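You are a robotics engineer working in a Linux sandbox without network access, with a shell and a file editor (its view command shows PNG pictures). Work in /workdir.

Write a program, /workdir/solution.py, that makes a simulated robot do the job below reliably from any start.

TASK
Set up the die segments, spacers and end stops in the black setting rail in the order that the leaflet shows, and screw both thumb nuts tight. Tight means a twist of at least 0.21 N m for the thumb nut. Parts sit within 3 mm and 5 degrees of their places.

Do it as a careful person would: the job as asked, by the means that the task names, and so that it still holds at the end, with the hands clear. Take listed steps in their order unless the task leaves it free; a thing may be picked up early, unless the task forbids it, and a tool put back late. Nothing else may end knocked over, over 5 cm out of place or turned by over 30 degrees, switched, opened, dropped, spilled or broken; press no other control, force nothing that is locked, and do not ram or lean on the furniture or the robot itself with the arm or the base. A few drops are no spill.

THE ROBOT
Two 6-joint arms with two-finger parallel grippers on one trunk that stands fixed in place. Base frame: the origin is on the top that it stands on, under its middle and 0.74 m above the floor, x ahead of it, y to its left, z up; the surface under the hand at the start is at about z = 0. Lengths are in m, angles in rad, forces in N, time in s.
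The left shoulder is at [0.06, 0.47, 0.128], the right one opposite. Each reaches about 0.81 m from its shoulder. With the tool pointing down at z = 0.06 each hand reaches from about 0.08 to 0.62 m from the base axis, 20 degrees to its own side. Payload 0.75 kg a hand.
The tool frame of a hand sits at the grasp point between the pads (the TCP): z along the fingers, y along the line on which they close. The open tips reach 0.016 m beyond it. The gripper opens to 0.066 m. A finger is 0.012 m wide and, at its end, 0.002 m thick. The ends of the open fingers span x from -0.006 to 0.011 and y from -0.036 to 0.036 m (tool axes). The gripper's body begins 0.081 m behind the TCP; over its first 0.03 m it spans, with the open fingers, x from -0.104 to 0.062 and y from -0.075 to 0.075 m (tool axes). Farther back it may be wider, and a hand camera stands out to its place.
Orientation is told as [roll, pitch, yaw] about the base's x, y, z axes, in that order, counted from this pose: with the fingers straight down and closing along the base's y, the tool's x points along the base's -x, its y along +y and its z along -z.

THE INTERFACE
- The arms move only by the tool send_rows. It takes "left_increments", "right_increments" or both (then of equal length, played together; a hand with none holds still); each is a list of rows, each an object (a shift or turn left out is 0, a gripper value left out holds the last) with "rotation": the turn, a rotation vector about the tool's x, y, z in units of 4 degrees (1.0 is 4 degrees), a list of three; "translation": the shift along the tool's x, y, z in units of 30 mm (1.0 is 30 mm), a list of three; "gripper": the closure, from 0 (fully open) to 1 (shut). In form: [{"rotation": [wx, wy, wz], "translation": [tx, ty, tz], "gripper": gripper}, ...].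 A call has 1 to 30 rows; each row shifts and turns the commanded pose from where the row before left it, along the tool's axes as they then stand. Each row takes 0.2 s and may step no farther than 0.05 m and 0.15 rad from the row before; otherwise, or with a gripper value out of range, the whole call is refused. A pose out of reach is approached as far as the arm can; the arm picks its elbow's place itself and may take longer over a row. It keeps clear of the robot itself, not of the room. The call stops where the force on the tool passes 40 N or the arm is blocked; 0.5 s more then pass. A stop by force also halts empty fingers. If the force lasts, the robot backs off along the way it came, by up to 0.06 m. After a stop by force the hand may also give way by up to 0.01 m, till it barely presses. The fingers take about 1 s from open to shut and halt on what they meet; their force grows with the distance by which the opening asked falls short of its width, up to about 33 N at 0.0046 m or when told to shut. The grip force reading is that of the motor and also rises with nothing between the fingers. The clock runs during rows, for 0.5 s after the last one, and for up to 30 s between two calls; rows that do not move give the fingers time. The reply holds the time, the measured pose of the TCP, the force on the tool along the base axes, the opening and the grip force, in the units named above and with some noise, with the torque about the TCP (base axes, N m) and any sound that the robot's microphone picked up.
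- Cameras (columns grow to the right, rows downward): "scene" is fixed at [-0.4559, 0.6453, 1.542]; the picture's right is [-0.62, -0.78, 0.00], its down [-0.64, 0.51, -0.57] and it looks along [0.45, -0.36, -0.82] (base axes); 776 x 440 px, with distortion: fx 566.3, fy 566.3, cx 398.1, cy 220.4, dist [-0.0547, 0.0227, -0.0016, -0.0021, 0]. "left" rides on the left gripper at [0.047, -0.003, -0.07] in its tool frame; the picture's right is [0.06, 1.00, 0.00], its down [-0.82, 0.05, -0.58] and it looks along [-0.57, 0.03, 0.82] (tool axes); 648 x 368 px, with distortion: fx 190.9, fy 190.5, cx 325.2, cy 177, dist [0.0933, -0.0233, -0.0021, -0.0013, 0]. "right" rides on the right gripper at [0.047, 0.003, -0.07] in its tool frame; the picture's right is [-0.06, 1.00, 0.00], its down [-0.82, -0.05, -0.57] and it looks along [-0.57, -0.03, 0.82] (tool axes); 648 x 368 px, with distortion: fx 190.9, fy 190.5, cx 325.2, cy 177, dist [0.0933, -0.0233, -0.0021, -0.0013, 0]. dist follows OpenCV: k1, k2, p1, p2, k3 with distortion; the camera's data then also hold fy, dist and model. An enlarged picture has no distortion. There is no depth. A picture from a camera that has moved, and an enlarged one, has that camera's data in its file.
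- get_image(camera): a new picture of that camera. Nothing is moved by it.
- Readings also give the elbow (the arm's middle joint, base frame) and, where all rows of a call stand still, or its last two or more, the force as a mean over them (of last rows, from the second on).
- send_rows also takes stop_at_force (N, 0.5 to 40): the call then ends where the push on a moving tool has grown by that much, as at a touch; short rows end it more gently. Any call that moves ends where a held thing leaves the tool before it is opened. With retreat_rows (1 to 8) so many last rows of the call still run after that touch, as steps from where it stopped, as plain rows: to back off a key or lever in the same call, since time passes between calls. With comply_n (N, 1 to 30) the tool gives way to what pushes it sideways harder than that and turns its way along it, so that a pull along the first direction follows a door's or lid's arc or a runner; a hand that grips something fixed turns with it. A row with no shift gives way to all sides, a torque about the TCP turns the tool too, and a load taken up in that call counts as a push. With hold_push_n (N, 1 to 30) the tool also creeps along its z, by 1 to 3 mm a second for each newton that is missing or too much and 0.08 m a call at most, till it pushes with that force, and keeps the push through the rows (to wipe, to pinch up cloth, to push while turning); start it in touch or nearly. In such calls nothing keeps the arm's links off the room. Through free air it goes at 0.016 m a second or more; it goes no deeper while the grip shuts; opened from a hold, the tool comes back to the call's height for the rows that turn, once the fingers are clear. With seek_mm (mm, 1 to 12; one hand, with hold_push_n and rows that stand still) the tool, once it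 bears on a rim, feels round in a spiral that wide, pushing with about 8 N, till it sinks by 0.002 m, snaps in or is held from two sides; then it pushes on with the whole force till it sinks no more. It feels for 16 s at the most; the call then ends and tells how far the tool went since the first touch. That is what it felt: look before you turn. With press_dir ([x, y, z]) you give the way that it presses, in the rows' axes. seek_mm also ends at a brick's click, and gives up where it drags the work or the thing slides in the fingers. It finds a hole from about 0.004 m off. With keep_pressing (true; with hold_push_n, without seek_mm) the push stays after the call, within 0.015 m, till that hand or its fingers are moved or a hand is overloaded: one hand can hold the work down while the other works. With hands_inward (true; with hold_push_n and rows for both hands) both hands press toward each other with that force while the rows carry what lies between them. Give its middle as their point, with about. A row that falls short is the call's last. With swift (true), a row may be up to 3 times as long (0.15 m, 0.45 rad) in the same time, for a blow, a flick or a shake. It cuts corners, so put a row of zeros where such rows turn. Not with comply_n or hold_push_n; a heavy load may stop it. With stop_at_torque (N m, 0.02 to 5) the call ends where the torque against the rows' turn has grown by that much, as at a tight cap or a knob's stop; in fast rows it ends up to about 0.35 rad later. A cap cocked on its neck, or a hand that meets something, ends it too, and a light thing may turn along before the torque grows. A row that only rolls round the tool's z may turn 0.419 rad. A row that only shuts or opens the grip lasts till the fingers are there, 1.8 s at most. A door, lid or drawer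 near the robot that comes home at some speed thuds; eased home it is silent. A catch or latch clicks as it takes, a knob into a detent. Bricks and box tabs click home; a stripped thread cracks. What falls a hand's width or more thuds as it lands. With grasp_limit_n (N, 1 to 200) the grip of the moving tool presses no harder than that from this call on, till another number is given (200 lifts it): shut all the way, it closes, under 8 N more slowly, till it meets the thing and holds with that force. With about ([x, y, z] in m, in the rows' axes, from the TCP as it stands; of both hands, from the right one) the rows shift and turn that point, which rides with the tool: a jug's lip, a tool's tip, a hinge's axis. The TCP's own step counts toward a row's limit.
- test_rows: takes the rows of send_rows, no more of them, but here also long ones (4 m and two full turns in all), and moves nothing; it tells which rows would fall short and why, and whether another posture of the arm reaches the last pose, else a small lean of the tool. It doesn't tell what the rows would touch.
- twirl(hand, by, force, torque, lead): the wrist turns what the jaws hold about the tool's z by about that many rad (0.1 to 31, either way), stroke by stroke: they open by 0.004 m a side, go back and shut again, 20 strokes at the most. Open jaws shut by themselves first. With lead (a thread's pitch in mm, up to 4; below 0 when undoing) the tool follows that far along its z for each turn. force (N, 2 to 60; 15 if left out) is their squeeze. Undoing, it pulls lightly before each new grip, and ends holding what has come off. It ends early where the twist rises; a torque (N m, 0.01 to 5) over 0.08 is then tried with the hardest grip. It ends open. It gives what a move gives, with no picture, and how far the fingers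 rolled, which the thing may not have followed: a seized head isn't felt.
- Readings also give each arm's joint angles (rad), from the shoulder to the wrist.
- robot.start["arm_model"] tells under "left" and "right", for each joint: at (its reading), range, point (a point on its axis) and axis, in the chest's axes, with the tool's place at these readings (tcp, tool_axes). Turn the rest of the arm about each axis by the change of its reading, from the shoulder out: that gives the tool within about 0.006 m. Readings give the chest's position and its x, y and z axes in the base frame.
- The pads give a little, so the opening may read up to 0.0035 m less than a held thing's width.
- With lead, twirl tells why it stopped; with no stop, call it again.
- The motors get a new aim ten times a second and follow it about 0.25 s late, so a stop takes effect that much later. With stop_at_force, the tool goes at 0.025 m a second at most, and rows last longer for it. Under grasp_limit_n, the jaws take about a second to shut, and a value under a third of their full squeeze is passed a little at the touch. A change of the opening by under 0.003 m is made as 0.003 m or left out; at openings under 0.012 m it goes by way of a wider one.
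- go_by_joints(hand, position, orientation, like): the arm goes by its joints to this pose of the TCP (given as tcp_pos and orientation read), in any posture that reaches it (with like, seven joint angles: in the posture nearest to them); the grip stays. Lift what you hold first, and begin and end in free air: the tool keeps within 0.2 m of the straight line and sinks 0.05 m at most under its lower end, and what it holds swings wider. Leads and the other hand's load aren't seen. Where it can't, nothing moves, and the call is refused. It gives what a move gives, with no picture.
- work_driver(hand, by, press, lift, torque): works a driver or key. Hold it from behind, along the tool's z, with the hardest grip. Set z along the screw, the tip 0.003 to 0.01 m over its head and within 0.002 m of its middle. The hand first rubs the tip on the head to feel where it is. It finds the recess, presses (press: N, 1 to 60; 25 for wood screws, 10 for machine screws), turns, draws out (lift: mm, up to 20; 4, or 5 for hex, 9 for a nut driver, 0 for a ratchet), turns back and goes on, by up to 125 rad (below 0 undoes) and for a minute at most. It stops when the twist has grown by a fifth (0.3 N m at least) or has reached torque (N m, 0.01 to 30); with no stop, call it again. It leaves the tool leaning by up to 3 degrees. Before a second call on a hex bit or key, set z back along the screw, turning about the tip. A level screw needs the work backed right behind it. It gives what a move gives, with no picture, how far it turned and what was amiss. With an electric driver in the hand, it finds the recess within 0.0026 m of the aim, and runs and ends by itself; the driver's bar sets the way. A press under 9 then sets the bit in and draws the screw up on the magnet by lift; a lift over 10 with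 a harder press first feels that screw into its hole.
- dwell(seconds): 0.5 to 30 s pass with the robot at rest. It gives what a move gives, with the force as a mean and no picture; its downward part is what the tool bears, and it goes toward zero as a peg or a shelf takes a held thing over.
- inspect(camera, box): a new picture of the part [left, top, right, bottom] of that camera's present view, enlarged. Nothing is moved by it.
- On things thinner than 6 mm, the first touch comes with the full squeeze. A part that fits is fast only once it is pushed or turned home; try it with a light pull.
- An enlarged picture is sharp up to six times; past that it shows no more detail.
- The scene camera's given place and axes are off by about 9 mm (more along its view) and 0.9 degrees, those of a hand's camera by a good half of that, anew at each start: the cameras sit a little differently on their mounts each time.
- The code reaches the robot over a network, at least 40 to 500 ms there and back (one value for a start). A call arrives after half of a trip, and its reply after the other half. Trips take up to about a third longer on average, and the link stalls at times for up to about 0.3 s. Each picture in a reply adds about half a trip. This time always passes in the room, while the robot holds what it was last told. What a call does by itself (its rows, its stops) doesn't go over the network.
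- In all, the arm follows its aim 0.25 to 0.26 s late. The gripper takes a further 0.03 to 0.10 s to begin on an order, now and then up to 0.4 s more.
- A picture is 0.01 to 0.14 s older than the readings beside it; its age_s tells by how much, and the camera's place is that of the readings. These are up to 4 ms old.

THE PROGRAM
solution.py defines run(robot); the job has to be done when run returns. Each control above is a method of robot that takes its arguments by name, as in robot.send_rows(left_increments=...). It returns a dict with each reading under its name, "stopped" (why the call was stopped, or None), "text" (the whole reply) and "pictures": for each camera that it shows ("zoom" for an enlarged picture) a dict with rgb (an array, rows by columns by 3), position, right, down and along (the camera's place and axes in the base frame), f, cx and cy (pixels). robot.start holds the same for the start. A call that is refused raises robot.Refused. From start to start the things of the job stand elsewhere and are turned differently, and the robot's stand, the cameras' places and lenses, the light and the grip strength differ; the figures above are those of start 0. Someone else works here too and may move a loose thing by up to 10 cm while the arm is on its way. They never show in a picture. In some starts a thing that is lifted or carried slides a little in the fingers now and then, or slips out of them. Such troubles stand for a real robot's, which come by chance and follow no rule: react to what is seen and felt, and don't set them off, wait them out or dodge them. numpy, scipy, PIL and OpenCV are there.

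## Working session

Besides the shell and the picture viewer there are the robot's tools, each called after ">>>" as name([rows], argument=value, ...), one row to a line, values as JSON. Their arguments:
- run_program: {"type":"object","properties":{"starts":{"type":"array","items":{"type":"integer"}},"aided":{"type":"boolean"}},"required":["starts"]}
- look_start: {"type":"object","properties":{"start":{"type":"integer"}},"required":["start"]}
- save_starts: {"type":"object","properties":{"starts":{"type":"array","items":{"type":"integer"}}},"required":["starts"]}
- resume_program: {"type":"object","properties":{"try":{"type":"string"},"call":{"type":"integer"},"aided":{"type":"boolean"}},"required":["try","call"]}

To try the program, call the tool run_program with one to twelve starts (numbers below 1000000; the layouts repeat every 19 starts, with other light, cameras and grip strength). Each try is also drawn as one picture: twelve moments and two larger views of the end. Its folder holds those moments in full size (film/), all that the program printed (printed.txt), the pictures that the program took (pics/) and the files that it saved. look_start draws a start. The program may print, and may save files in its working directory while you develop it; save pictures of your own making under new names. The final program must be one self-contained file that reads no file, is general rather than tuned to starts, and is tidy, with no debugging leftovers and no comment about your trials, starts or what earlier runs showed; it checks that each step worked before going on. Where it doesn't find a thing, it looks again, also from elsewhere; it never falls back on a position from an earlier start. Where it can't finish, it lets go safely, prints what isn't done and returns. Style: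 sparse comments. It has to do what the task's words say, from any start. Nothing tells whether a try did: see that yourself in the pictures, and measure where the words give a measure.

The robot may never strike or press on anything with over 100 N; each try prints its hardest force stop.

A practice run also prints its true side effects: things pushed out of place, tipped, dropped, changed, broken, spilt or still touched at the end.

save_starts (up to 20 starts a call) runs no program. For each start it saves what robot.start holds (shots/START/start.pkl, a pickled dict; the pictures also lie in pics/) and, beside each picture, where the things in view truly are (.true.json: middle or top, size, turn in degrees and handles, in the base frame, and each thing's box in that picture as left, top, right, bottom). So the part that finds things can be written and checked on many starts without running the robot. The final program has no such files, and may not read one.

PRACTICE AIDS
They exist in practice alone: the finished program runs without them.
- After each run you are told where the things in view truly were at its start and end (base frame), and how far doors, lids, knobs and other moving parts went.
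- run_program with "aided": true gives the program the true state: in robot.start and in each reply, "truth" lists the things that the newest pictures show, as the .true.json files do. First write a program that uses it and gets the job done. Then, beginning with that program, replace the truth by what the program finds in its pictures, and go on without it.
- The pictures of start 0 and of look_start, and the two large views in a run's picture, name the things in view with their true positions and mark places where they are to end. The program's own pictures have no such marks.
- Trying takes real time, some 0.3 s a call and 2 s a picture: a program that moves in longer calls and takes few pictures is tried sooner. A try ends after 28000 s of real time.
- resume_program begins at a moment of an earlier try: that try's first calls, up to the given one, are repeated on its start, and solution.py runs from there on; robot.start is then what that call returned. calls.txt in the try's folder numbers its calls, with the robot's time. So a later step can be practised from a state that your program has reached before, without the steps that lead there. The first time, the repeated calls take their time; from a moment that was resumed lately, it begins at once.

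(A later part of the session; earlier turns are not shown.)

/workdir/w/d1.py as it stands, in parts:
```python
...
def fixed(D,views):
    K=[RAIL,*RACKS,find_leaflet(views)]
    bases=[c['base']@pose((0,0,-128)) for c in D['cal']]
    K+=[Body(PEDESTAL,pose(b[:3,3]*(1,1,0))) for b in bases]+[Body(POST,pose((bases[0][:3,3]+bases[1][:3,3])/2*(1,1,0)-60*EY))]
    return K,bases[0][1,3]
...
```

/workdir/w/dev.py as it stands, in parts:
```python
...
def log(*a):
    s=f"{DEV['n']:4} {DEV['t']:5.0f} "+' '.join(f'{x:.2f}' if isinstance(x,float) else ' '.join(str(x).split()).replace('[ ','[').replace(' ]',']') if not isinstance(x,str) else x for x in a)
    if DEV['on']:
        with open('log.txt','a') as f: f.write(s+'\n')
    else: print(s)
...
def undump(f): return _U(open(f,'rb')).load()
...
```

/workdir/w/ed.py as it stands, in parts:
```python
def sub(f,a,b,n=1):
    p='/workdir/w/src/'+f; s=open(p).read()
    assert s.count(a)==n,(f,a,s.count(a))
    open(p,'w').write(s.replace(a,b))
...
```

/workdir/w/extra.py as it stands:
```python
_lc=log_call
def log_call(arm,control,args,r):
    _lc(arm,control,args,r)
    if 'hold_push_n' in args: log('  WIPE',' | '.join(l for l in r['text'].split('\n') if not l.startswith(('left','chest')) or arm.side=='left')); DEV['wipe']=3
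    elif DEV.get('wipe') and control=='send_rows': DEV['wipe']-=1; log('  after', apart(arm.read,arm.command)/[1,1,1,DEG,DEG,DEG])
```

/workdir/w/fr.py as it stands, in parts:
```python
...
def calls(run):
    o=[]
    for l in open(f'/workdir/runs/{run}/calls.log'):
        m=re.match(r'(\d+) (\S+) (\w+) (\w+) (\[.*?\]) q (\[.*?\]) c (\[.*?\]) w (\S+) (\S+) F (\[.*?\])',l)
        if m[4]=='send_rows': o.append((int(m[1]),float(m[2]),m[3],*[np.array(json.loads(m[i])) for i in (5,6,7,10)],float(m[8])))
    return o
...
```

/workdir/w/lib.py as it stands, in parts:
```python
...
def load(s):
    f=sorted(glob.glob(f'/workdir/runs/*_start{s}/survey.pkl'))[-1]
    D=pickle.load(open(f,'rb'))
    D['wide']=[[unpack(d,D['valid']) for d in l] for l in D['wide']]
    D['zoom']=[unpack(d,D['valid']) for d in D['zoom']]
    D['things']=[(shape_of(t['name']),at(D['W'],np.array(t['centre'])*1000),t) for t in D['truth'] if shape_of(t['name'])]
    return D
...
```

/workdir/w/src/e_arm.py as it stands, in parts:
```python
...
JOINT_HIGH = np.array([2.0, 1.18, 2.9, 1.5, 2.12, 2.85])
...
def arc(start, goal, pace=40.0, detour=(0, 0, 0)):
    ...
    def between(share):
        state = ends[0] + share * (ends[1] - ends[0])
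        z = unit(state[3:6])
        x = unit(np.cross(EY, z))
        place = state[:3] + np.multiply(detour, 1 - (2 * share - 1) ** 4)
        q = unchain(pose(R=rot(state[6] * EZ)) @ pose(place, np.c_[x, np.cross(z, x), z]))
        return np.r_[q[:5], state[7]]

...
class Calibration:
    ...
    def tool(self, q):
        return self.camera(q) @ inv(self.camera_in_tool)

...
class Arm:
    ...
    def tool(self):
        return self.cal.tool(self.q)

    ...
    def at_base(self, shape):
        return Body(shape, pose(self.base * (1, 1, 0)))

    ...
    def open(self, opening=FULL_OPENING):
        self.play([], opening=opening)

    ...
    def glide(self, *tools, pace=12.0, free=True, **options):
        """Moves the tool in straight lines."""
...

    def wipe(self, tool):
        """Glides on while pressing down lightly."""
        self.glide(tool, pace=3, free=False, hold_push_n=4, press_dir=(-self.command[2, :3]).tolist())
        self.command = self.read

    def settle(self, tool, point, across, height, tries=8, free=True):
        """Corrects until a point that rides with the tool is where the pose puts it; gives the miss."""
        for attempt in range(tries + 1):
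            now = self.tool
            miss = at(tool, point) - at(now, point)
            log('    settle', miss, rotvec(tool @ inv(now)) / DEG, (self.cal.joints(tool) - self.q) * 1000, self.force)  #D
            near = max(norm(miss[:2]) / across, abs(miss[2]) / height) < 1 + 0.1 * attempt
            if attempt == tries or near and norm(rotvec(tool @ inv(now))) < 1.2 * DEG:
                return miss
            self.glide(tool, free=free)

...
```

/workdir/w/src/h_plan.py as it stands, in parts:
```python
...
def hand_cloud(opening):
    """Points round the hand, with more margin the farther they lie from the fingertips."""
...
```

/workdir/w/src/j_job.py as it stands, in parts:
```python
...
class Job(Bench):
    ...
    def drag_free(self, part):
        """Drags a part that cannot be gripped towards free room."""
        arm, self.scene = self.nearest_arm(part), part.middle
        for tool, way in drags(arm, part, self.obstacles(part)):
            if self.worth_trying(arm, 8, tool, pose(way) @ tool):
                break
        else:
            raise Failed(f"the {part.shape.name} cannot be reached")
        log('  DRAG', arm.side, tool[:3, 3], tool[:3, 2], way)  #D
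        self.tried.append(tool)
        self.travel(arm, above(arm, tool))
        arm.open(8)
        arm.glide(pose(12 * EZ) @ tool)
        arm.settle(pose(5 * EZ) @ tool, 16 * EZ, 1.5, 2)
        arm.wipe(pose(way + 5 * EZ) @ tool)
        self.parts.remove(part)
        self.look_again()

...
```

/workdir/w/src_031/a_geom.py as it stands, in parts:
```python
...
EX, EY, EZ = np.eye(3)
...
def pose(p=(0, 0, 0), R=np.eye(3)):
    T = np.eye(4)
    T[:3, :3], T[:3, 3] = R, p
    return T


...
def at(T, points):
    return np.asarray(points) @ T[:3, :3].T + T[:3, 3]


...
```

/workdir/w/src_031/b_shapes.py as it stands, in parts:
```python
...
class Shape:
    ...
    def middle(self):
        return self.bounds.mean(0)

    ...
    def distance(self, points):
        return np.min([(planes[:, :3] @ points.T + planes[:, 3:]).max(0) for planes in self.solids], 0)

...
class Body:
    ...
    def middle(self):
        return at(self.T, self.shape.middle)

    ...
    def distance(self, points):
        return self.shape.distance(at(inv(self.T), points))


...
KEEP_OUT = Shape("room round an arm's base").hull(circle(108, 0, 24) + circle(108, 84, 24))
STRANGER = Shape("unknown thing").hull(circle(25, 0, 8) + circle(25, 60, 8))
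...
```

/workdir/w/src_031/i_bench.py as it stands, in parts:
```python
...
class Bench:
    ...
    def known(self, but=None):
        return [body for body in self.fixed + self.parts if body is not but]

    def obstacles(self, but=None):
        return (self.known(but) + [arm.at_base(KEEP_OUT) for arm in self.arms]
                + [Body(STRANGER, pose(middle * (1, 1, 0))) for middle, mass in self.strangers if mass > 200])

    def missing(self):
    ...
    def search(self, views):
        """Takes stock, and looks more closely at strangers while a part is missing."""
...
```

```bash
cd /workdir && export OMP_NUM_THREADS=1 OPENBLAS_NUM_THREADS=1 && python3 - <<'E'
exec(open('/workdir/w/ed.py').read())
between('e_arm.py','    def wipe(','    def settle(','''    def wipe(self, way):
        """Sinks until the fingertips press lightly, and slides them along the way."""
        self.glide(*[self.tool] * 5, pose(way) @ self.tool, pace=3, free=False,
                   hold_push_n=4, press_dir=(-self.command[2, :3]).tolist())
        self.command = self.read

''')
sub('j_job.py','arm.wipe(pose(way + 5 * EZ) @ tool)','arm.wipe(way)')
E
awk '$1>=183 && $1<=194' runs/023_start44/calls.log | cut -c1-200; grep -h "out of reach" runs/0[23]*/log.txt | grep TROUBLE | wc -l;  grep -c "TROUBLE.*out of reach" runs/0[123]*/log.txt | grep -v ":0"; python3 - <<'E'
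exec(open('/workdir/w/lib.py').read())
import re
for run,c in (('023_start44',174),('026_start201',108)):
  job=undump(f'/workdir/runs/{run}/c{c:04}.pk'); post=job.fixed[4]; print(post.T[:3,3])
  bad=[int(l.split()[0]) for l in open(f'/workdir/runs/{run}/log.txt') if 'TROUBLE' in l and 'out of reach' in l]
  for l in open(f'/workdir/runs/{run}/calls.log'):
    n=int(l.split()[0])
    if n in bad or n+1 in bad or n-1 in bad:
        arm=job.arms[l.split()[2]=='right']
        q=np.array(eval(re.search(r' q (\[.*?\])',l)[1])); T=arm.cal.tool(q); P=at(T,hand_cloud(66.)); d=post.distance(P); i=d.argmin()
        print(n,n in bad,T[:3,3],T[:3,2],T[:3,0],d[i].round(),hand_cloud(66.)[i],P[i])
E
```

```text
183 299.9 left send_rows [41.39, -244.79, 140.92] q [-1.3192, 0.7536, 0.8646, -0.3703, 2.0903, 2.426] c [-1.318, 0.7165, 0.8561, -0.3846, 2.0963, 2.4206] w 15.5 33.1 F [0.1, -0.1, -8.3]
184 299.9 left inspect [41.39, -244.79, 140.92] q [-1.3192, 0.7536, 0.8646, -0.3703, 2.0903, 2.426] c [-1.318, 0.7165, 0.8561, -0.3846, 2.0963, 2.4206] w 15.5 None F [0.1, -0.1, -8.3]
185 302.5 left send_rows [-3.98, -143.29, 140.84] q [-1.1962, 0.7578, 0.8491, -0.042, 2.188, 1.7548] c [-0.9967, 0.634, 1.0612, 0.5489, 2.082, 0.634] w 15.5 33.2 F [7.1, -16.2, -3.7]
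186 303.3 left send_rows [-4.38, -143.28, 141.04] q [-1.1958, 0.7576, 0.8497, -0.0422, 2.1898, 1.7556] c [-1.1933, 0.6165, 0.9816, -0.0337, 2.0729, 1.7689] w 15.5 33.4 F [5.6, -16.1, -2.6]
187 304.0 left send_rows [-4.59, -143.37, 141.65] q [-1.1955, 0.758, 0.8479, -0.0431, 2.1932, 1.7537] c [-1.1929, 0.6164, 0.9811, -0.0339, 2.0756, 1.7697] w 15.5 33.5 F [2.1, -6.2, -5.8]
188 304.8 left send_rows [-5.01, -143.47, 143.93] q [-1.1959, 0.7492, 0.8534, -0.0416, 2.1893, 1.7545] c [-1.1926, 0.6169, 0.9811, -0.0347, 2.077, 1.768] w 15.5 32.8 F [7.1, -18.4, -1.7]
189 305.6 left send_rows [-5.01, -143.47, 144.13] q [-1.1959, 0.7491, 0.8528, -0.0417, 2.19, 1.7545] c [-1.1931, 0.63, 0.9633, -0.034, 2.0944, 1.7666] w 15.5 32.3 F [2.1, -4.5, -5.7]
190 306.4 left send_rows [-4.83, -143.57, 144.53] q [-1.1962, 0.7478, 0.8529, -0.0419, 2.1888, 1.7513] c [-1.1931, 0.63, 0.9633, -0.034, 2.0944, 1.7666] w 15.5 33.1 F [-0.5, 2.4, -8.2]
191 307.1 left send_rows [-4.45, -144.36, 145.05] q [-1.1982, 0.7477, 0.8511, -0.042, 2.1901, 1.7461] c [-1.1934, 0.6287, 0.9644, -0.0342, 2.0922, 1.7635] w 15.5 32.8 F [2.9, -5.0, -4.3]
192 309.4 left send_rows [-132.98, -139.76, 161.48] q [-1.075, 0.2691, 1.5734, 0.0445, 1.9104, 1.8957] c [-1.0739, 0.2832, 1.5795, 0.0535, 1.9105, 1.8956] w 15.5 33.2 F [4.9, -9.8, -2.5]
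193 314.3 left send_rows [-129.68, -140.19, 51.0] q [-1.0769, 0.4317, 1.7251, 0.0413, 1.6036, 1.89] c [-1.0751, 0.4863, 1.7262, 0.0534, 1.6042, 1.8864] w 15.5 32.9 F [-0.4, -0.1, 0.3]
194 315.7 left send_rows [-130.16, -140.1, 49.99] q [-1.0766, 0.4343, 1.726, 0.0424, 1.6029, 1.8902] c [-1.0751, 0.4863, 1.7262, 0.0534, 1.6042, 1.8864] w 65.9 0.0 F [-2.5, 4.2, 1.4]
16
runs/012_start1/log.txt:12
runs/015_start1/log.txt:4
runs/020_start16/log.txt:4
runs/021_start16/log.txt:1
runs/021_start92/log.txt:1
runs/023_start44/log.txt:7
runs/026_start201/log.txt:2
runs/034_start92/log.txt:1
[  69.3 -352.2    0. ]
184 False [  41.4 -244.8  140.9] [-0.4 -0.5 -0.8] [ 0.5  0.6 -0.6] 18.0 [-110.   40. -100.] [  58.6 -287.1  287.9]
185 True [  -4.  -143.3  140.9] [-0.6 -0.3 -0.8] [-0.2  1.  -0.2] 86.0 [-110.  -40. -100.] [  41.4 -220.2  266.2]
186 True [  -4.4 -143.3  141.1] [-0.6 -0.3 -0.8] [-0.2  1.  -0.2] 86.0 [-110.  -40. -100.] [  41.2 -220.1  266.5]
187 True [  -4.6 -143.4  141.6] [-0.6 -0.3 -0.8] [-0.2  1.  -0.2] 86.0 [-110.  -40. -100.] [  41.4 -220.   267. ]
188 True [  -5.  -143.5  143.9] [-0.6 -0.3 -0.8] [-0.2  1.  -0.2] 86.0 [-110.  -40. -100.] [  40.1 -220.6  269.3]
189 True [  -5.  -143.5  144.1] [-0.6 -0.3 -0.8] [-0.2  1.  -0.2] 86.0 [-110.  -40. -100.] [  40.1 -220.6  269.5]
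190 True [  -4.8 -143.6  144.5] [-0.6 -0.3 -0.8] [-0.2  1.  -0.2] 85.0 [-110.  -40. -100.] [  40.3 -220.9  269.8]
191 True [  -4.5 -144.3  145.1] [-0.6 -0.3 -0.8] [-0.2  1.  -0.2] 84.0 [-110.  -40. -100.] [  40.9 -221.9  270.1]
192 False [-133.  -139.8  161.5] [-0.5 -0.3 -0.8] [-0.2  1.  -0.2] 117.0 [-110.   40. -100.] [ -26.  -215.2  242.5]
[ -29.3 -357.4    0. ]
90 True [ 90.9 124.9 258.4] [ 0.2  0.4 -0.9] [-0.   0.9  0.4] 276.0 [-110.  -40. -160.] [ 23.1 -34.8 354.3]
91 False [ 30.  -28.8 180.3] [ 0.  0. -1.] [0. 1. 0.] 167.0 [-110.  -40. -160.] [ -14.8 -142.9  336.1]
136 False [-378.5  -13.3  286.2] [ 0.1 -0.1 -1. ] [ 0.7 -0.7  0.1] 380.0 [ 68. -25. -58.] [-318.1  -42.4  350.4]
137 True [-624.7 -196.1  392.7] [ 0.1 -0.  -1. ] [1.  0.3 0.1] 494.0 [ 42.  80. -76.] [-570.  -261.4  474.4]
138 False [-341.2   31.5  243. ] [-0.1 -0.  -1. ] [-1.   0.2  0.1] 338.0 [-110.  -40. -100.] [-234.3  -25.8  337.9]
```

```bash
cd /workdir && python3 - <<'E'
import pickle
d=pickle.load(open('/workdir/shots/16/start.pkl','rb'))
print(d['arm_model']['left']['range'])
E
grep -n -A6 "def wipe" w/src/e_arm.py; grep -n "wipe" w/src/j_job.py; awk '$1>=136 && $1<=138' runs/026_start201/calls.log | cut -c1-200; cat w/extra_drop.py; cat w/sm.py
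```

```text
[[-3.05433, 3.05433], [-1.81514, 1.22173], [0.0, 0.0], [0.03491, 3.10669], [-3.05433, 3.05433], [-1.8326, 2.19911], [-3.05433, 3.05433]]
297:    def wipe(self, way):
298-        """Sinks until the fingertips press lightly, and slides them along the way."""
299-        self.glide(*[self.tool] * 5, pose(way) @ self.tool, pace=3, free=False,
300-                   hold_push_n=4, press_dir=(-self.command[2, :3]).tolist())
301-        self.command = self.read
302-
303-    def settle(self, tool, point, across, height, tries=8, free=True):
330:        arm.wipe(way)
136 414.0 left inspect [-378.53, -13.32, 286.23] q [-0.3343, -0.1574, 1.5575, -0.1138, 1.7184, -1.1285] c [-1.3961, 0.2287, 1.4765, -0.0655, 1.3665, -0.7926] w 66.0 None F [-6.6, 3.6, -6.3]
137 417.2 left send_rows [-624.67, -196.11, 392.66] q [1.0201, -0.4401, 1.4309, -0.0842, 2.1884, -0.8691] c [-1.0795, 0.5993, 1.0094, -0.2249, 1.6475, 2.1576] w 66.0 0.2 F [-0.8, -3.5, -8.6]
138 424.4 left send_rows [-341.15, 31.46, 242.95] q [-0.4796, 0.0355, 1.4814, 0.0213, 1.6273, 1.2616] c [-1.2828, 0.397, 1.2056, 0.0581, 1.4956, 2.3869] w 66.0 0.0 F [-6.0, 3.5, -3.4]
_take=Job.take_hold; _meas=Job.measure_held
def _t(self,arm,part,grip):
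    _take(self,arm,part,grip); DEV['fresh']=True
def _m(self,arm):
    if DEV.pop('fresh',False):
        k=len(self.unfinished()); rng=np.random.default_rng([k,int(abs(self.arms[0].cal.x[0])*1e3)])
        if k not in DEV.setdefault('dropped',set()) and rng.random()<0.45:
            DEV['dropped'].add(k); log('SELFDROP',arm.held.shape.name); arm.open(arm.opening+6); arm.shut()
    _meas(self,arm)
Job.take_hold=_t; Job.measure_held=_m
import sys,glob,re
# one-glance summary of runs
for d in sorted(glob.glob(f'/workdir/runs/{sys.argv[1]}*'),key=lambda d:int(d.split('start')[1])):
    try: L=open(d+'/log.txt').read().split('\n')
    except Exception: continue
    P=[re.search(r'\[\s*(\S+)',l)[1] for l in L if 'PLACED' in l]
    print('==',d.split('/')[-1],'placed',len(P),'setdowns',sum('set down' in l for l in L),"dips",sum(" dip " in l for l in L),([l for l in L if 'CHECKP' in l] or [''])[-1].replace('CHECKPOINT',''))
    k=0
    for l in L:
        if 'not properly' in l: continue
        if re.search('TROUBLE|PUSH|CLEAR|SELFDROP|AUDIT|END|Error',l) or ' STOP ' in l and 'torque grew' not in l and 'left the tool' not in l:
            k+=1
            if k<26 or 'END' in l: print('  ',re.sub(' +',' ',l).replace('; the commanded pose is now the measured one','').replace(' mm die segment','')[:130])
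```

```bash
cd /workdir && export OMP_NUM_THREADS=1 OPENBLAS_NUM_THREADS=1 && python3 - <<'E'
exec(open('/workdir/w/ed.py').read())
sub('e_arm.py','return np.r_[q[:5], state[7]]','return np.r_[q[:4], min(q[4], JOINT_HIGH[4]), state[7]]')
sub('i_bench.py','''        return (self.known(but) + [arm.at_base(KEEP_OUT) for arm in self.arms]
                + [Body(STRANGER, pose(middle * (1, 1, 0))) for middle, mass in self.strangers if mass > 200])
''','''        strangers = [Body(STRANGER, pose(middle * (1, 1, 0))) for middle, mass in self.strangers
                     if mass > 200 and not (but and but.distance(middle[None]) < 8)]
        return self.known(but) + strangers + [arm.at_base(KEEP_OUT) for arm in self.arms]
''')
E
sed -i 's/def _t(self,arm,part,grip):/def _t(self,arm,part,grip,seat):/; s/_take(self,arm,part,grip);/_take(self,arm,part,grip,seat);/' w/extra_drop.py; sed -i 's/PUSH|CLEAR/DRAG|CRAMPED/' w/sm.py; cp w/extra_drop.py w/extra.py; w/mk.sh 120; df -h /workdir | tail -1
```

```text
/dev/vda        252G  9.0G   73G  12% /
```

>>> run_program(starts=[20,21,25,27,28,30], aided=true)

```text
start 20: the program ran to its end; ended at 2308 s after 1360 calls; force stops 3, the hardest at 45 N; side effects: none; picture: runs/035_start20/film.png
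truly, at the start (base frame, m): end stop middle [0.267, 0.412, 0.047], turned -90.0 degrees; long yellow die segment middle [0.211, 0.398, 0.031], turned 29.0 degrees; short yellow die segment middle [0.267, 0.349, 0.044], turned -90.0 degrees; middle yellow die segment middle [0.265, 0.496, 0.031], turned 149.0 degrees; spacer block middle [0.222, 0.236, 0.022], turned 170.0 degrees; middle blue die segment middle [0.186, 0.003, 0.031], turned -140.0 degrees; long blue die segment middle [0.166, 0.294, 0.031], turned 131.0 degrees; short blue die segment middle [0.352, 0.371, 0.044], turned -90.0 degrees; spacer block middle [0.197, -0.24, 0.022], turned 53.0 degrees; short green die segment middle [0.268, -0.408, 0.044], turned -90.0 degrees; middle green die segment middle [0.191, -0.422, 0.031], turned -85.0 degrees; long green die segment middle [0.391, -0.194, 0.031], turned -168.0 degrees; end stop middle [0.268, -0.472, 0.047], turned -90.0 degrees; thumb nut middle [0.169, -0.129, 0.009], turned -138.0 degrees; thumb nut middle [0.253, -0.029, 0.009], turned 178.0 degrees; leaflet middle [0.533, -0.034, 0.133], turned -92.0 degrees
truly, at the end (base frame, m): end stop middle [0.31, 0.129, 0.047], turned 90.0 degrees; long yellow die segment middle [0.31, 0.091, 0.044], turned -90.0 degrees; short yellow die segment middle [0.31, 0.064, 0.044], turned -90.0 degrees; middle yellow die segment middle [0.31, 0.044, 0.044], turned 90.0 degrees; spacer block middle [0.31, 0.021, 0.035], turned -90.0 degrees; middle blue die segment middle [0.31, -0.001, 0.044], turned 90.0 degrees; long blue die segment middle [0.31, -0.034, 0.044], turned -90.0 degrees; short blue die segment middle [0.31, -0.061, 0.044], turned -90.0 degrees; spacer block middle [0.31, -0.079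, 0.035], turned 90.0 degrees; short green die segment middle [0.31, -0.096, 0.044], turned 90.0 degrees; middle green die segment middle [0.31, -0.116, 0.044], turned -90.0 degrees; long green die segment middle [0.31, -0.15, 0.044], turned 90.0 degrees; end stop middle [0.31, -0.189, 0.047], turned -90.0 degrees; thumb nut middle [0.31, -0.19, 0.083], turned -132.0 degrees; thumb nut middle [0.31, 0.13, 0.083], turned 94.0 degrees; longest green die segment middle [0.353, -0.46, 0.044], turned -90.0 degrees

start 21: the program ran to its end; ended at 1623 s after 985 calls; force stops 3, the hardest at 52 N; side effects: none; picture: runs/035_start21/film.png
truly, at the start (base frame, m): end stop middle [0.317, 0.412, 0.047], turned -90.0 degrees; long yellow die segment middle [0.26, -0.081, 0.031], turned 30.0 degrees; short yellow die segment middle [0.317, 0.349, 0.044], turned -90.0 degrees; middle yellow die segment middle [0.438, 0.485, 0.031], turned -32.0 degrees; spacer block middle [0.21, 0.362, 0.022], turned 103.0 degrees; middle blue die segment middle [0.272, -0.03, 0.031], turned 28.0 degrees; long blue die segment middle [0.233, 0.414, 0.031], turned -36.0 degrees; short blue die segment middle [0.402, 0.371, 0.044], turned -90.0 degrees; spacer block middle [0.455, -0.336, 0.022], turned 92.0 degrees; short green die segment middle [0.318, -0.408, 0.044], turned -90.0 degrees; middle green die segment middle [0.325, -0.55, 0.031], turned 13.0 degrees; long green die segment middle [0.239, -0.53, 0.031], turned 141.0 degrees; end stop middle [0.318, -0.472, 0.047], turned -90.0 degrees; thumb nut middle [0.441, 0.029, 0.009], turned 63.0 degrees; thumb nut middle [0.109, -0.009, 0.009], turned -179.0 degrees; longest yellow die segment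 middle [0.402, 0.302, 0.044], turned -90.0 degrees
truly, at the end (base frame, m): end stop middle [0.36, 0.131, 0.047], turned -90.0 degrees; long yellow die segment middle [0.36, 0.092, 0.044], turned -90.0 degrees; short yellow die segment middle [0.36, 0.065, 0.044], turned -90.0 degrees; middle yellow die segment middle [0.36, 0.045, 0.044], turned -90.0 degrees; spacer block middle [0.36, 0.023, 0.035], turned -90.0 degrees; middle blue die segment middle [0.36, 0.0, 0.044], turned -90.0 degrees; long blue die segment middle [0.36, -0.033, 0.044], turned 90.0 degrees; short blue die segment middle [0.36, -0.06, 0.044], turned 90.0 degrees; spacer block middle [0.36, -0.078, 0.035], turned -90.0 degrees; short green die segment middle [0.36, -0.096, 0.044], turned 90.0 degrees; middle green die segment middle [0.36, -0.117, 0.044], turned 90.0 degrees; long green die segment middle [0.36, -0.15, 0.044], turned 90.0 degrees; end stop middle [0.36, -0.19, 0.047], turned 90.0 degrees; thumb nut middle [0.36, 0.13, 0.083], turned -15.0 degrees; thumb nut middle [0.36, -0.19, 0.083], turned -129.0 degrees; longest green die segment middle [0.403, -0.46, 0.044], turned -90.0 degrees

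start 25: the program ran to its end; ended at 1832 s after 989 calls; force stops 0; side effects: none; picture: runs/035_start25/film.png
truly, at the start (base frame, m): end stop middle [0.317, 0.512, 0.047], turned -90.0 degrees; long yellow die segment middle [0.266, 0.001, 0.031], turned -26.0 degrees; short yellow die segment middle [0.317, 0.449, 0.044], turned -90.0 degrees; middle yellow die segment middle [0.279, 0.105, 0.031], turned 35.0 degrees; spacer block middle [0.321, 0.215, 0.022], turned -89.0 degrees; middle blue die segment middle [0.437, -0.09, 0.031], turned 134.0 degrees; long blue die segment middle [0.473, 0.314, 0.031], turned -56.0 degrees; short blue die segment middle [0.402, 0.471, 0.044], turned -90.0 degrees; spacer block middle [0.474, 0.015, 0.022], turned -33.0 degrees; short green die segment middle [0.318, -0.308, 0.044], turned -90.0 degrees; middle green die segment middle [0.198, -0.103, 0.031], turned 22.0 degrees; long green die segment middle [0.257, -0.332, 0.031], turned 149.0 degrees; end stop middle [0.318, -0.372, 0.047], turned -90.0 degrees; thumb nut middle [0.196, 0.115, 0.009], turned -92.0 degrees; thumb nut middle [0.434, 0.116, 0.009], turned -101.0 degrees; longest blue die segment middle [0.403, -0.237, 0.044], turned -90.0 degrees
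truly, at the end (base frame, m): end stop middle [0.359, 0.23, 0.047], turned 90.0 degrees; long yellow die segment middle [0.36, 0.192, 0.044], turned -90.0 degrees; short yellow die segment middle [0.36, 0.164, 0.044], turned -90.0 degrees; middle yellow die segment middle [0.36, 0.144, 0.044], turned 90.0 degrees; spacer block middle [0.36, 0.122, 0.035], turned 90.0 degrees; middle blue die segment middle [0.36, 0.099, 0.044], turned 90.0 degrees; long blue die segment middle [0.36, 0.067, 0.044], turned -90.0 degrees; short blue die segment middle [0.36, 0.039, 0.044], turned -90.0 degrees; spacer block middle [0.36, 0.021, 0.035], turned -90.0 degrees; short green die segment middle [0.36, 0.004, 0.044], turned 90.0 degrees; middle green die segment middle [0.36, -0.017, 0.044], turned 90.0 degrees; long green die segment middle [0.36, -0.05, 0.044], turned 90.0 degrees; end stop middle [0.36, -0.09, 0.047], turned -90.0 degrees; thumb nut middle [0.36, -0.09, 0.083], turned -131.0 degrees; thumb nut middle [0.36, 0.23, 0.083], turned -151.0 degrees; longest yellow die segment middle [0.402, 0.402, 0.044], turned -90.0 degrees

start 27: the program ran to its end; ended at 1154 s after 770 calls; force stops 0; side effects: none; picture: runs/035_start27/film.png
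truly, at the start (base frame, m): end stop middle [0.318, 0.412, 0.047], turned -90.0 degrees; long yellow die segment middle [0.26, -0.085, 0.031], turned -109.0 degrees; short yellow die segment middle [0.317, 0.349, 0.044], turned -90.0 degrees; middle yellow die segment middle [0.314, 0.495, 0.031], turned 139.0 degrees; spacer block middle [0.356, 0.295, 0.028], turned 3.0 degrees; middle blue die segment middle [0.241, -0.284, 0.031], turned -6.0 degrees; long blue die segment middle [0.252, 0.286, 0.031], turned 12.0 degrees; short blue die segment middle [0.402, 0.371, 0.044], turned -90.0 degrees; spacer block middle [0.235, -0.215, 0.022], turned 151.0 degrees; short green die segment middle [0.317, -0.408, 0.044], turned -90.0 degrees; middle green die segment middle [0.171, -0.158, 0.031], turned -122.0 degrees; long green die segment middle [0.471, -0.038, 0.031], turned -147.0 degrees; end stop middle [0.318, -0.472, 0.047], turned -90.0 degrees; thumb nut middle [0.119, 0.111, 0.009], turned -54.0 degrees; thumb nut middle [0.2, -0.359, 0.009], turned 28.0 degrees; longest yellow die segment middle [0.402, 0.302, 0.044], turned -90.0 degrees
truly, at the end (base frame, m): end stop middle [0.36, 0.13, 0.047], turned -90.0 degrees; long yellow die segment middle [0.36, 0.092, 0.044], turned 90.0 degrees; short yellow die segment middle [0.36, 0.065, 0.044], turned 90.0 degrees; middle yellow die segment middle [0.36, 0.045, 0.044], turned 90.0 degrees; spacer block middle [0.36, 0.022, 0.035], turned 90.0 degrees; middle blue die segment middle [0.36, -0.001, 0.044], turned -90.0 degrees; long blue die segment middle [0.36, -0.034, 0.044], turned 90.0 degrees; short blue die segment middle [0.36, -0.061, 0.044], turned 90.0 degrees; spacer block middle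 [0.36, -0.079, 0.035], turned -90.0 degrees; short green die segment middle [0.36, -0.097, 0.044], turned -90.0 degrees; middle green die segment middle [0.36, -0.117, 0.044], turned 90.0 degrees; long green die segment middle [0.36, -0.15, 0.044], turned -90.0 degrees; end stop middle [0.36, -0.19, 0.047], turned 90.0 degrees; thumb nut middle [0.36, 0.13, 0.083], turned -43.0 degrees; thumb nut middle [0.36, -0.19, 0.083], turned 5.0 degrees; longest green die segment middle [0.403, -0.46, 0.044], turned -90.0 degrees

start 28: the program ran to its end; ended at 1579 s after 995 calls; force stops 0; side effects: none; picture: runs/035_start28/film.png
truly, at the start (base frame, m): end stop middle [0.317, 0.412, 0.047], turned -90.0 degrees; long yellow die segment middle [0.233, 0.391, 0.031], turned -91.0 degrees; short yellow die segment middle [0.317, 0.349, 0.044], turned -90.0 degrees; middle yellow die segment middle [0.489, 0.172, 0.031], turned -8.0 degrees; spacer block middle [0.4, 0.121, 0.022], turned -95.0 degrees; middle blue die segment middle [0.251, -0.317, 0.031], turned -147.0 degrees; long blue die segment middle [0.455, 0.502, 0.031], turned 80.0 degrees; short blue die segment middle [0.402, 0.371, 0.044], turned -90.0 degrees; spacer block middle [0.446, -0.365, 0.022], turned -155.0 degrees; short green die segment middle [0.318, -0.408, 0.044], turned -90.0 degrees; middle green die segment middle [0.446, -0.262, 0.031], turned -12.0 degrees; long green die segment middle [0.427, -0.185, 0.031], turned -162.0 degrees; end stop middle [0.318, -0.472, 0.047], turned -90.0 degrees; thumb nut middle [0.187, -0.061, 0.009], turned 177.0 degrees; thumb nut middle [0.119, -0.29, 0.009], turned 102.0 degrees; longest yellow die segment middle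 [0.402, 0.302, 0.044], turned -90.0 degrees
truly, at the end (base frame, m): end stop middle [0.36, 0.13, 0.047], turned -90.0 degrees; long yellow die segment middle [0.36, 0.092, 0.044], turned -90.0 degrees; short yellow die segment middle [0.36, 0.065, 0.044], turned 90.0 degrees; middle yellow die segment middle [0.36, 0.044, 0.044], turned 90.0 degrees; spacer block middle [0.36, 0.02, 0.035], turned -90.0 degrees; middle blue die segment middle [0.36, -0.002, 0.044], turned 90.0 degrees; long blue die segment middle [0.36, -0.035, 0.044], turned 90.0 degrees; short blue die segment middle [0.36, -0.062, 0.044], turned -90.0 degrees; spacer block middle [0.36, -0.08, 0.035], turned -90.0 degrees; short green die segment middle [0.36, -0.097, 0.044], turned 90.0 degrees; middle green die segment middle [0.36, -0.117, 0.044], turned 90.0 degrees; long green die segment middle [0.36, -0.15, 0.044], turned 90.0 degrees; end stop middle [0.36, -0.189, 0.047], turned -90.0 degrees; thumb nut middle [0.36, 0.13, 0.083], turned 33.0 degrees; thumb nut middle [0.36, -0.19, 0.083], turned 83.0 degrees; longest green die segment middle [0.403, -0.46, 0.044], turned -90.0 degrees

start 30: the program ran to its end; ended at 2031 s after 1043 calls; force stops 0; side effects: none; picture: runs/035_start30/film.png
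truly, at the start (base frame, m): end stop middle [0.317, 0.412, 0.047], turned -90.0 degrees; long yellow die segment middle [0.419, 0.061, 0.031], turned 71.0 degrees; short yellow die segment middle [0.317, 0.349, 0.044], turned -90.0 degrees; middle yellow die segment middle [0.501, 0.43, 0.031], turned 150.0 degrees; spacer block middle [0.288, 0.173, 0.022], turned 101.0 degrees; middle blue die segment middle [0.476, -0.314, 0.031], turned -78.0 degrees; long blue die segment middle [0.452, -0.042, 0.031], turned 2.0 degrees; short blue die segment middle [0.402, 0.371, 0.044], turned -90.0 degrees; spacer block middle [0.454, -0.448, 0.022], turned 38.0 degrees; short green die segment middle [0.318, -0.408, 0.044], turned -90.0 degrees; middle green die segment middle [0.267, -0.507, 0.031], turned 1.0 degrees; long green die segment middle [0.241, -0.226, 0.031], turned 101.0 degrees; end stop middle [0.318, -0.472, 0.047], turned -90.0 degrees; thumb nut middle [0.215, -0.11, 0.009], turned 134.0 degrees; thumb nut middle [0.283, -0.06, 0.009], turned 118.0 degrees; longest yellow die segment middle [0.402, 0.302, 0.044], turned -90.0 degrees
truly, at the end (base frame, m): end stop middle [0.36, 0.129, 0.047], turned -90.0 degrees; long yellow die segment middle [0.36, 0.091, 0.044], turned 90.0 degrees; short yellow die segment middle [0.36, 0.064, 0.044], turned -90.0 degrees; middle yellow die segment middle [0.36, 0.044, 0.044], turned -90.0 degrees; spacer block middle [0.36, 0.021, 0.035], turned -90.0 degrees; middle blue die segment middle [0.36, -0.001, 0.044], turned -90.0 degrees; long blue die segment middle [0.36, -0.034, 0.044], turned 90.0 degrees; short blue die segment middle [0.36, -0.061, 0.044], turned 90.0 degrees; spacer block middle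 [0.36, -0.079, 0.035], turned 90.0 degrees; short green die segment middle [0.36, -0.096, 0.044], turned -90.0 degrees; middle green die segment middle [0.36, -0.117, 0.044], turned 90.0 degrees; long green die segment middle [0.36, -0.149, 0.044], turned 90.0 degrees; end stop middle [0.36, -0.189, 0.047], turned -90.0 degrees; thumb nut middle [0.36, -0.19, 0.083], turned 79.0 degrees; thumb nut middle [0.36, 0.13, 0.083], turned -111.0 degrees; longest green die segment middle [0.403, -0.46, 0.044], turned -90.0 degrees
```

```bash
cd /workdir && python3 w/sm.py 035
```

```text
== 035_start20 placed 16 setdowns 16 dips 34 1345  2276  real 2274 cpu 251
    62 136 SELFDROP end stop
    141 278 TROUBLE the left arm: stopped in row 7 (left hand): the held thing left the tool
    268 499 SELFDROP yellow 40
    295 540 TROUBLE the left arm: stopped in row 8 (left hand): the held thing left the tool
    374 674 picking left cost 6.41 grip z [-0.3 -0.9 0.2] y [-0.9 0.3 -0.1] CRAMPED [-0.3 7.7 37.9]
    384 699 TROUBLE the fingers missed the yellow 40
    394 713 picking left cost 14.06 grip z [0.7 -0.7 0.3] y [0.2 -0.2 -0.9] CRAMPED [9.1 5. 30.8]
    405 742 TROUBLE the fingers missed the yellow 40
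    415 757 picking left cost 14.59 grip z [0.7 -0.7 0.3] y [0.2 -0.2 -0.9] CRAMPED [9.1 5. 30.8]
    431 787 TROUBLE the fingers missed the yellow 40
    441 802 DRAG left [-357.3 -86.1 41.9] [0. 0. -1.] [8.8 -44.1 0.]
    484 898 STOP send_rows stopped in row 3 (left hand): the force on the tool passed its limit at 45 N (the readings are from after 
    484 898 TROUBLE the left arm: stopped in row 3 (left hand): the force on the tool passed its limit at 45 N (the readings are from
    500 927 STOP send_rows stopped in row 3 (left hand): the force on the tool passed its limit at 45 N (the readings are from after 
    500 927 TROUBLE the left arm: stopped in row 3 (left hand): the force on the tool passed its limit at 45 N (the readings are from
    683 1200 SELFDROP spacer
    816 1423 SELFDROP blue 40
    871 1509 SELFDROP blue 15
    900 1570 STOP send_rows stopped in row 3 (left hand): the force on the tool passed its limit at 40 N (the readings are from after
    900 1570 TROUBLE the left arm: stopped in row 3 (left hand): the force on the tool passed its limit at 40 N (the readings are fro
    917 1601 TROUBLE the blue 15 is not where it was
   1057 1813 SELFDROP green 25
   1131 1934 SELFDROP green 40
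   1200 2045 SELFDROP end stop
   1212 2061 picking right cost 6.27 grip z [0.8 0. 0.6] y [0. 1. 0.] CRAMPED [-4.6 0. 22.3]
   1360 2307 END []
== 035_start21 placed 17 setdowns 5 dips 53  969  1592  real 1640 cpu 114
    63 139 SELFDROP end stop
    192 353 SELFDROP yellow 40
    303 517 SELFDROP spacer
    399 674 SELFDROP blue 25
    453 758 SELFDROP blue 40
    508 838 SELFDROP blue 15
    560 937 STOP send_rows stopped in row 7 (right hand): the force on the tool passed its limit at 40 N (the readings are from after
    560 937 TROUBLE the right arm: stopped in row 7 (right hand): the force on the tool passed its limit at 40 N (the readings are fr
    563 946 STOP send_rows stopped in row 19 (right hand): the force on the tool passed its limit at 51 N (the readings are from afte
    563 946 TROUBLE the right arm: stopped in row 19 (right hand): the force on the tool passed its limit at 51 N (the readings are f
    566 954 STOP send_rows stopped in row 20 (right hand): the force on the tool passed its limit at 52 N (the readings are from afte
    566 954 TROUBLE the right arm: stopped in row 20 (right hand): the force on the tool passed its limit at 52 N (the readings are f
    569 962 TROUBLE the right arm: stopped in row 17 (right hand): the held thing left the tool
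    665 1119 SELFDROP green 15
    812 1339 SELFDROP thumb nut
    956 1576 AUDIT [-0.2 0.4 -0.6 -0.4 -1.3 -1.4 -1. -0.9 -1.6 -0.8 -1.1 -1.3 -0. 0.8 0.3]
    984 1618 AUDIT [-0.2 0.3 -0.8 -0.3 -1.1 -1.4 -0.7 -0.9 -1.4 -0.8 -1. 0.7 0.8 0.9 0.4]
    985 1623 END []
== 035_start25 placed 16 setdowns 9 dips 36  974  1797  real 1640 cpu 100
    357 658 SELFDROP blue 40
    451 825 SELFDROP blue 15
    522 949 SELFDROP spacer
    655 1202 SELFDROP green 25
    705 1291 SELFDROP green 40
    757 1387 SELFDROP end stop
    849 1556 SELFDROP thumb nut
    988 1825 AUDIT [-0.5 -0.1 -0.2 -0.1 -0.4 -0.4 -0.5 -1. -1.1 -0.9 -0.4 -0.5 -0.4 -0.3 0.1]
    989 1832 END []
== 035_start27 placed 16 setdowns 0 dips 47  755  1128  real 1179 cpu 76
    87 161 SELFDROP thumb nut
    216 357 SELFDROP yellow 40
    330 512 SELFDROP spacer
    409 626 SELFDROP blue 40
    495 750 SELFDROP spacer
    769 1150 AUDIT [-0.5 0.2 -1.3 -0.6 -1.3 -1.2 -0.2 0.1 -0.4 0.3 -0. 0.6 -0.4 0.1 0.2]
    770 1154 END []
== 035_start28 placed 15 setdowns 7 dips 35  980  1548  real 1584 cpu 130
    88 168 SELFDROP thumb nut
    324 534 SELFDROP yellow 15
    371 611 SELFDROP yellow 25
    419 687 SELFDROP spacer
    441 727 picking left cost 6.33 grip z [0.2 -1. -0.2] y [1. 0.2 0.] CRAMPED [0.2 5.2 37.9]
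    650 1024 SELFDROP green 15
    696 1096 SELFDROP green 25
    809 1275 SELFDROP end stop
    821 1291 picking right cost 6.85 grip z [0.6 0.3 0.7] y [-0.2 0.9 -0.3] CRAMPED [7. 0.3 18.2]
    834 1316 TROUBLE the fingers missed the end stop
    845 1332 picking right cost 6.37 grip z [0.8 0. 0.6] y [0. 1. 0.] CRAMPED [-4.6 0. 22.3]
    994 1574 AUDIT [-0.4 0.2 -1. -0.2 -0.8 0.9 0.8 1.1 0.5 0.5 0.4 0.1 -0.1 -0.8 -0.1]
    995 1579 END []
== 035_start30 placed 15 setdowns 7 dips 48 1028  1997  real 1894 cpu 200
    63 155 SELFDROP end stop
    236 468 SELFDROP yellow 15
    320 630 SELFDROP yellow 25
    422 821 SELFDROP blue 25
    547 1059 SELFDROP blue 15
    637 1252 SELFDROP green 15
    696 1382 SELFDROP green 25
    749 1473 SELFDROP green 40
    848 1670 SELFDROP end stop
    860 1689 picking right cost 6.99 grip z [-0.8 -0.2 0.6] y [0.1 -1. -0.1] CRAMPED [4.6 -0.2 22.3]
    919 1800 SELFDROP thumb nut
   1042 2024 AUDIT [-0.1 -0.7 -0.8 -0.5 -0.6 -0.9 -0.3 -0.6 -0.5 -0.5 -0.4 0.1 -0.3 -0.4 0.4]
   1043 2030 END []
```

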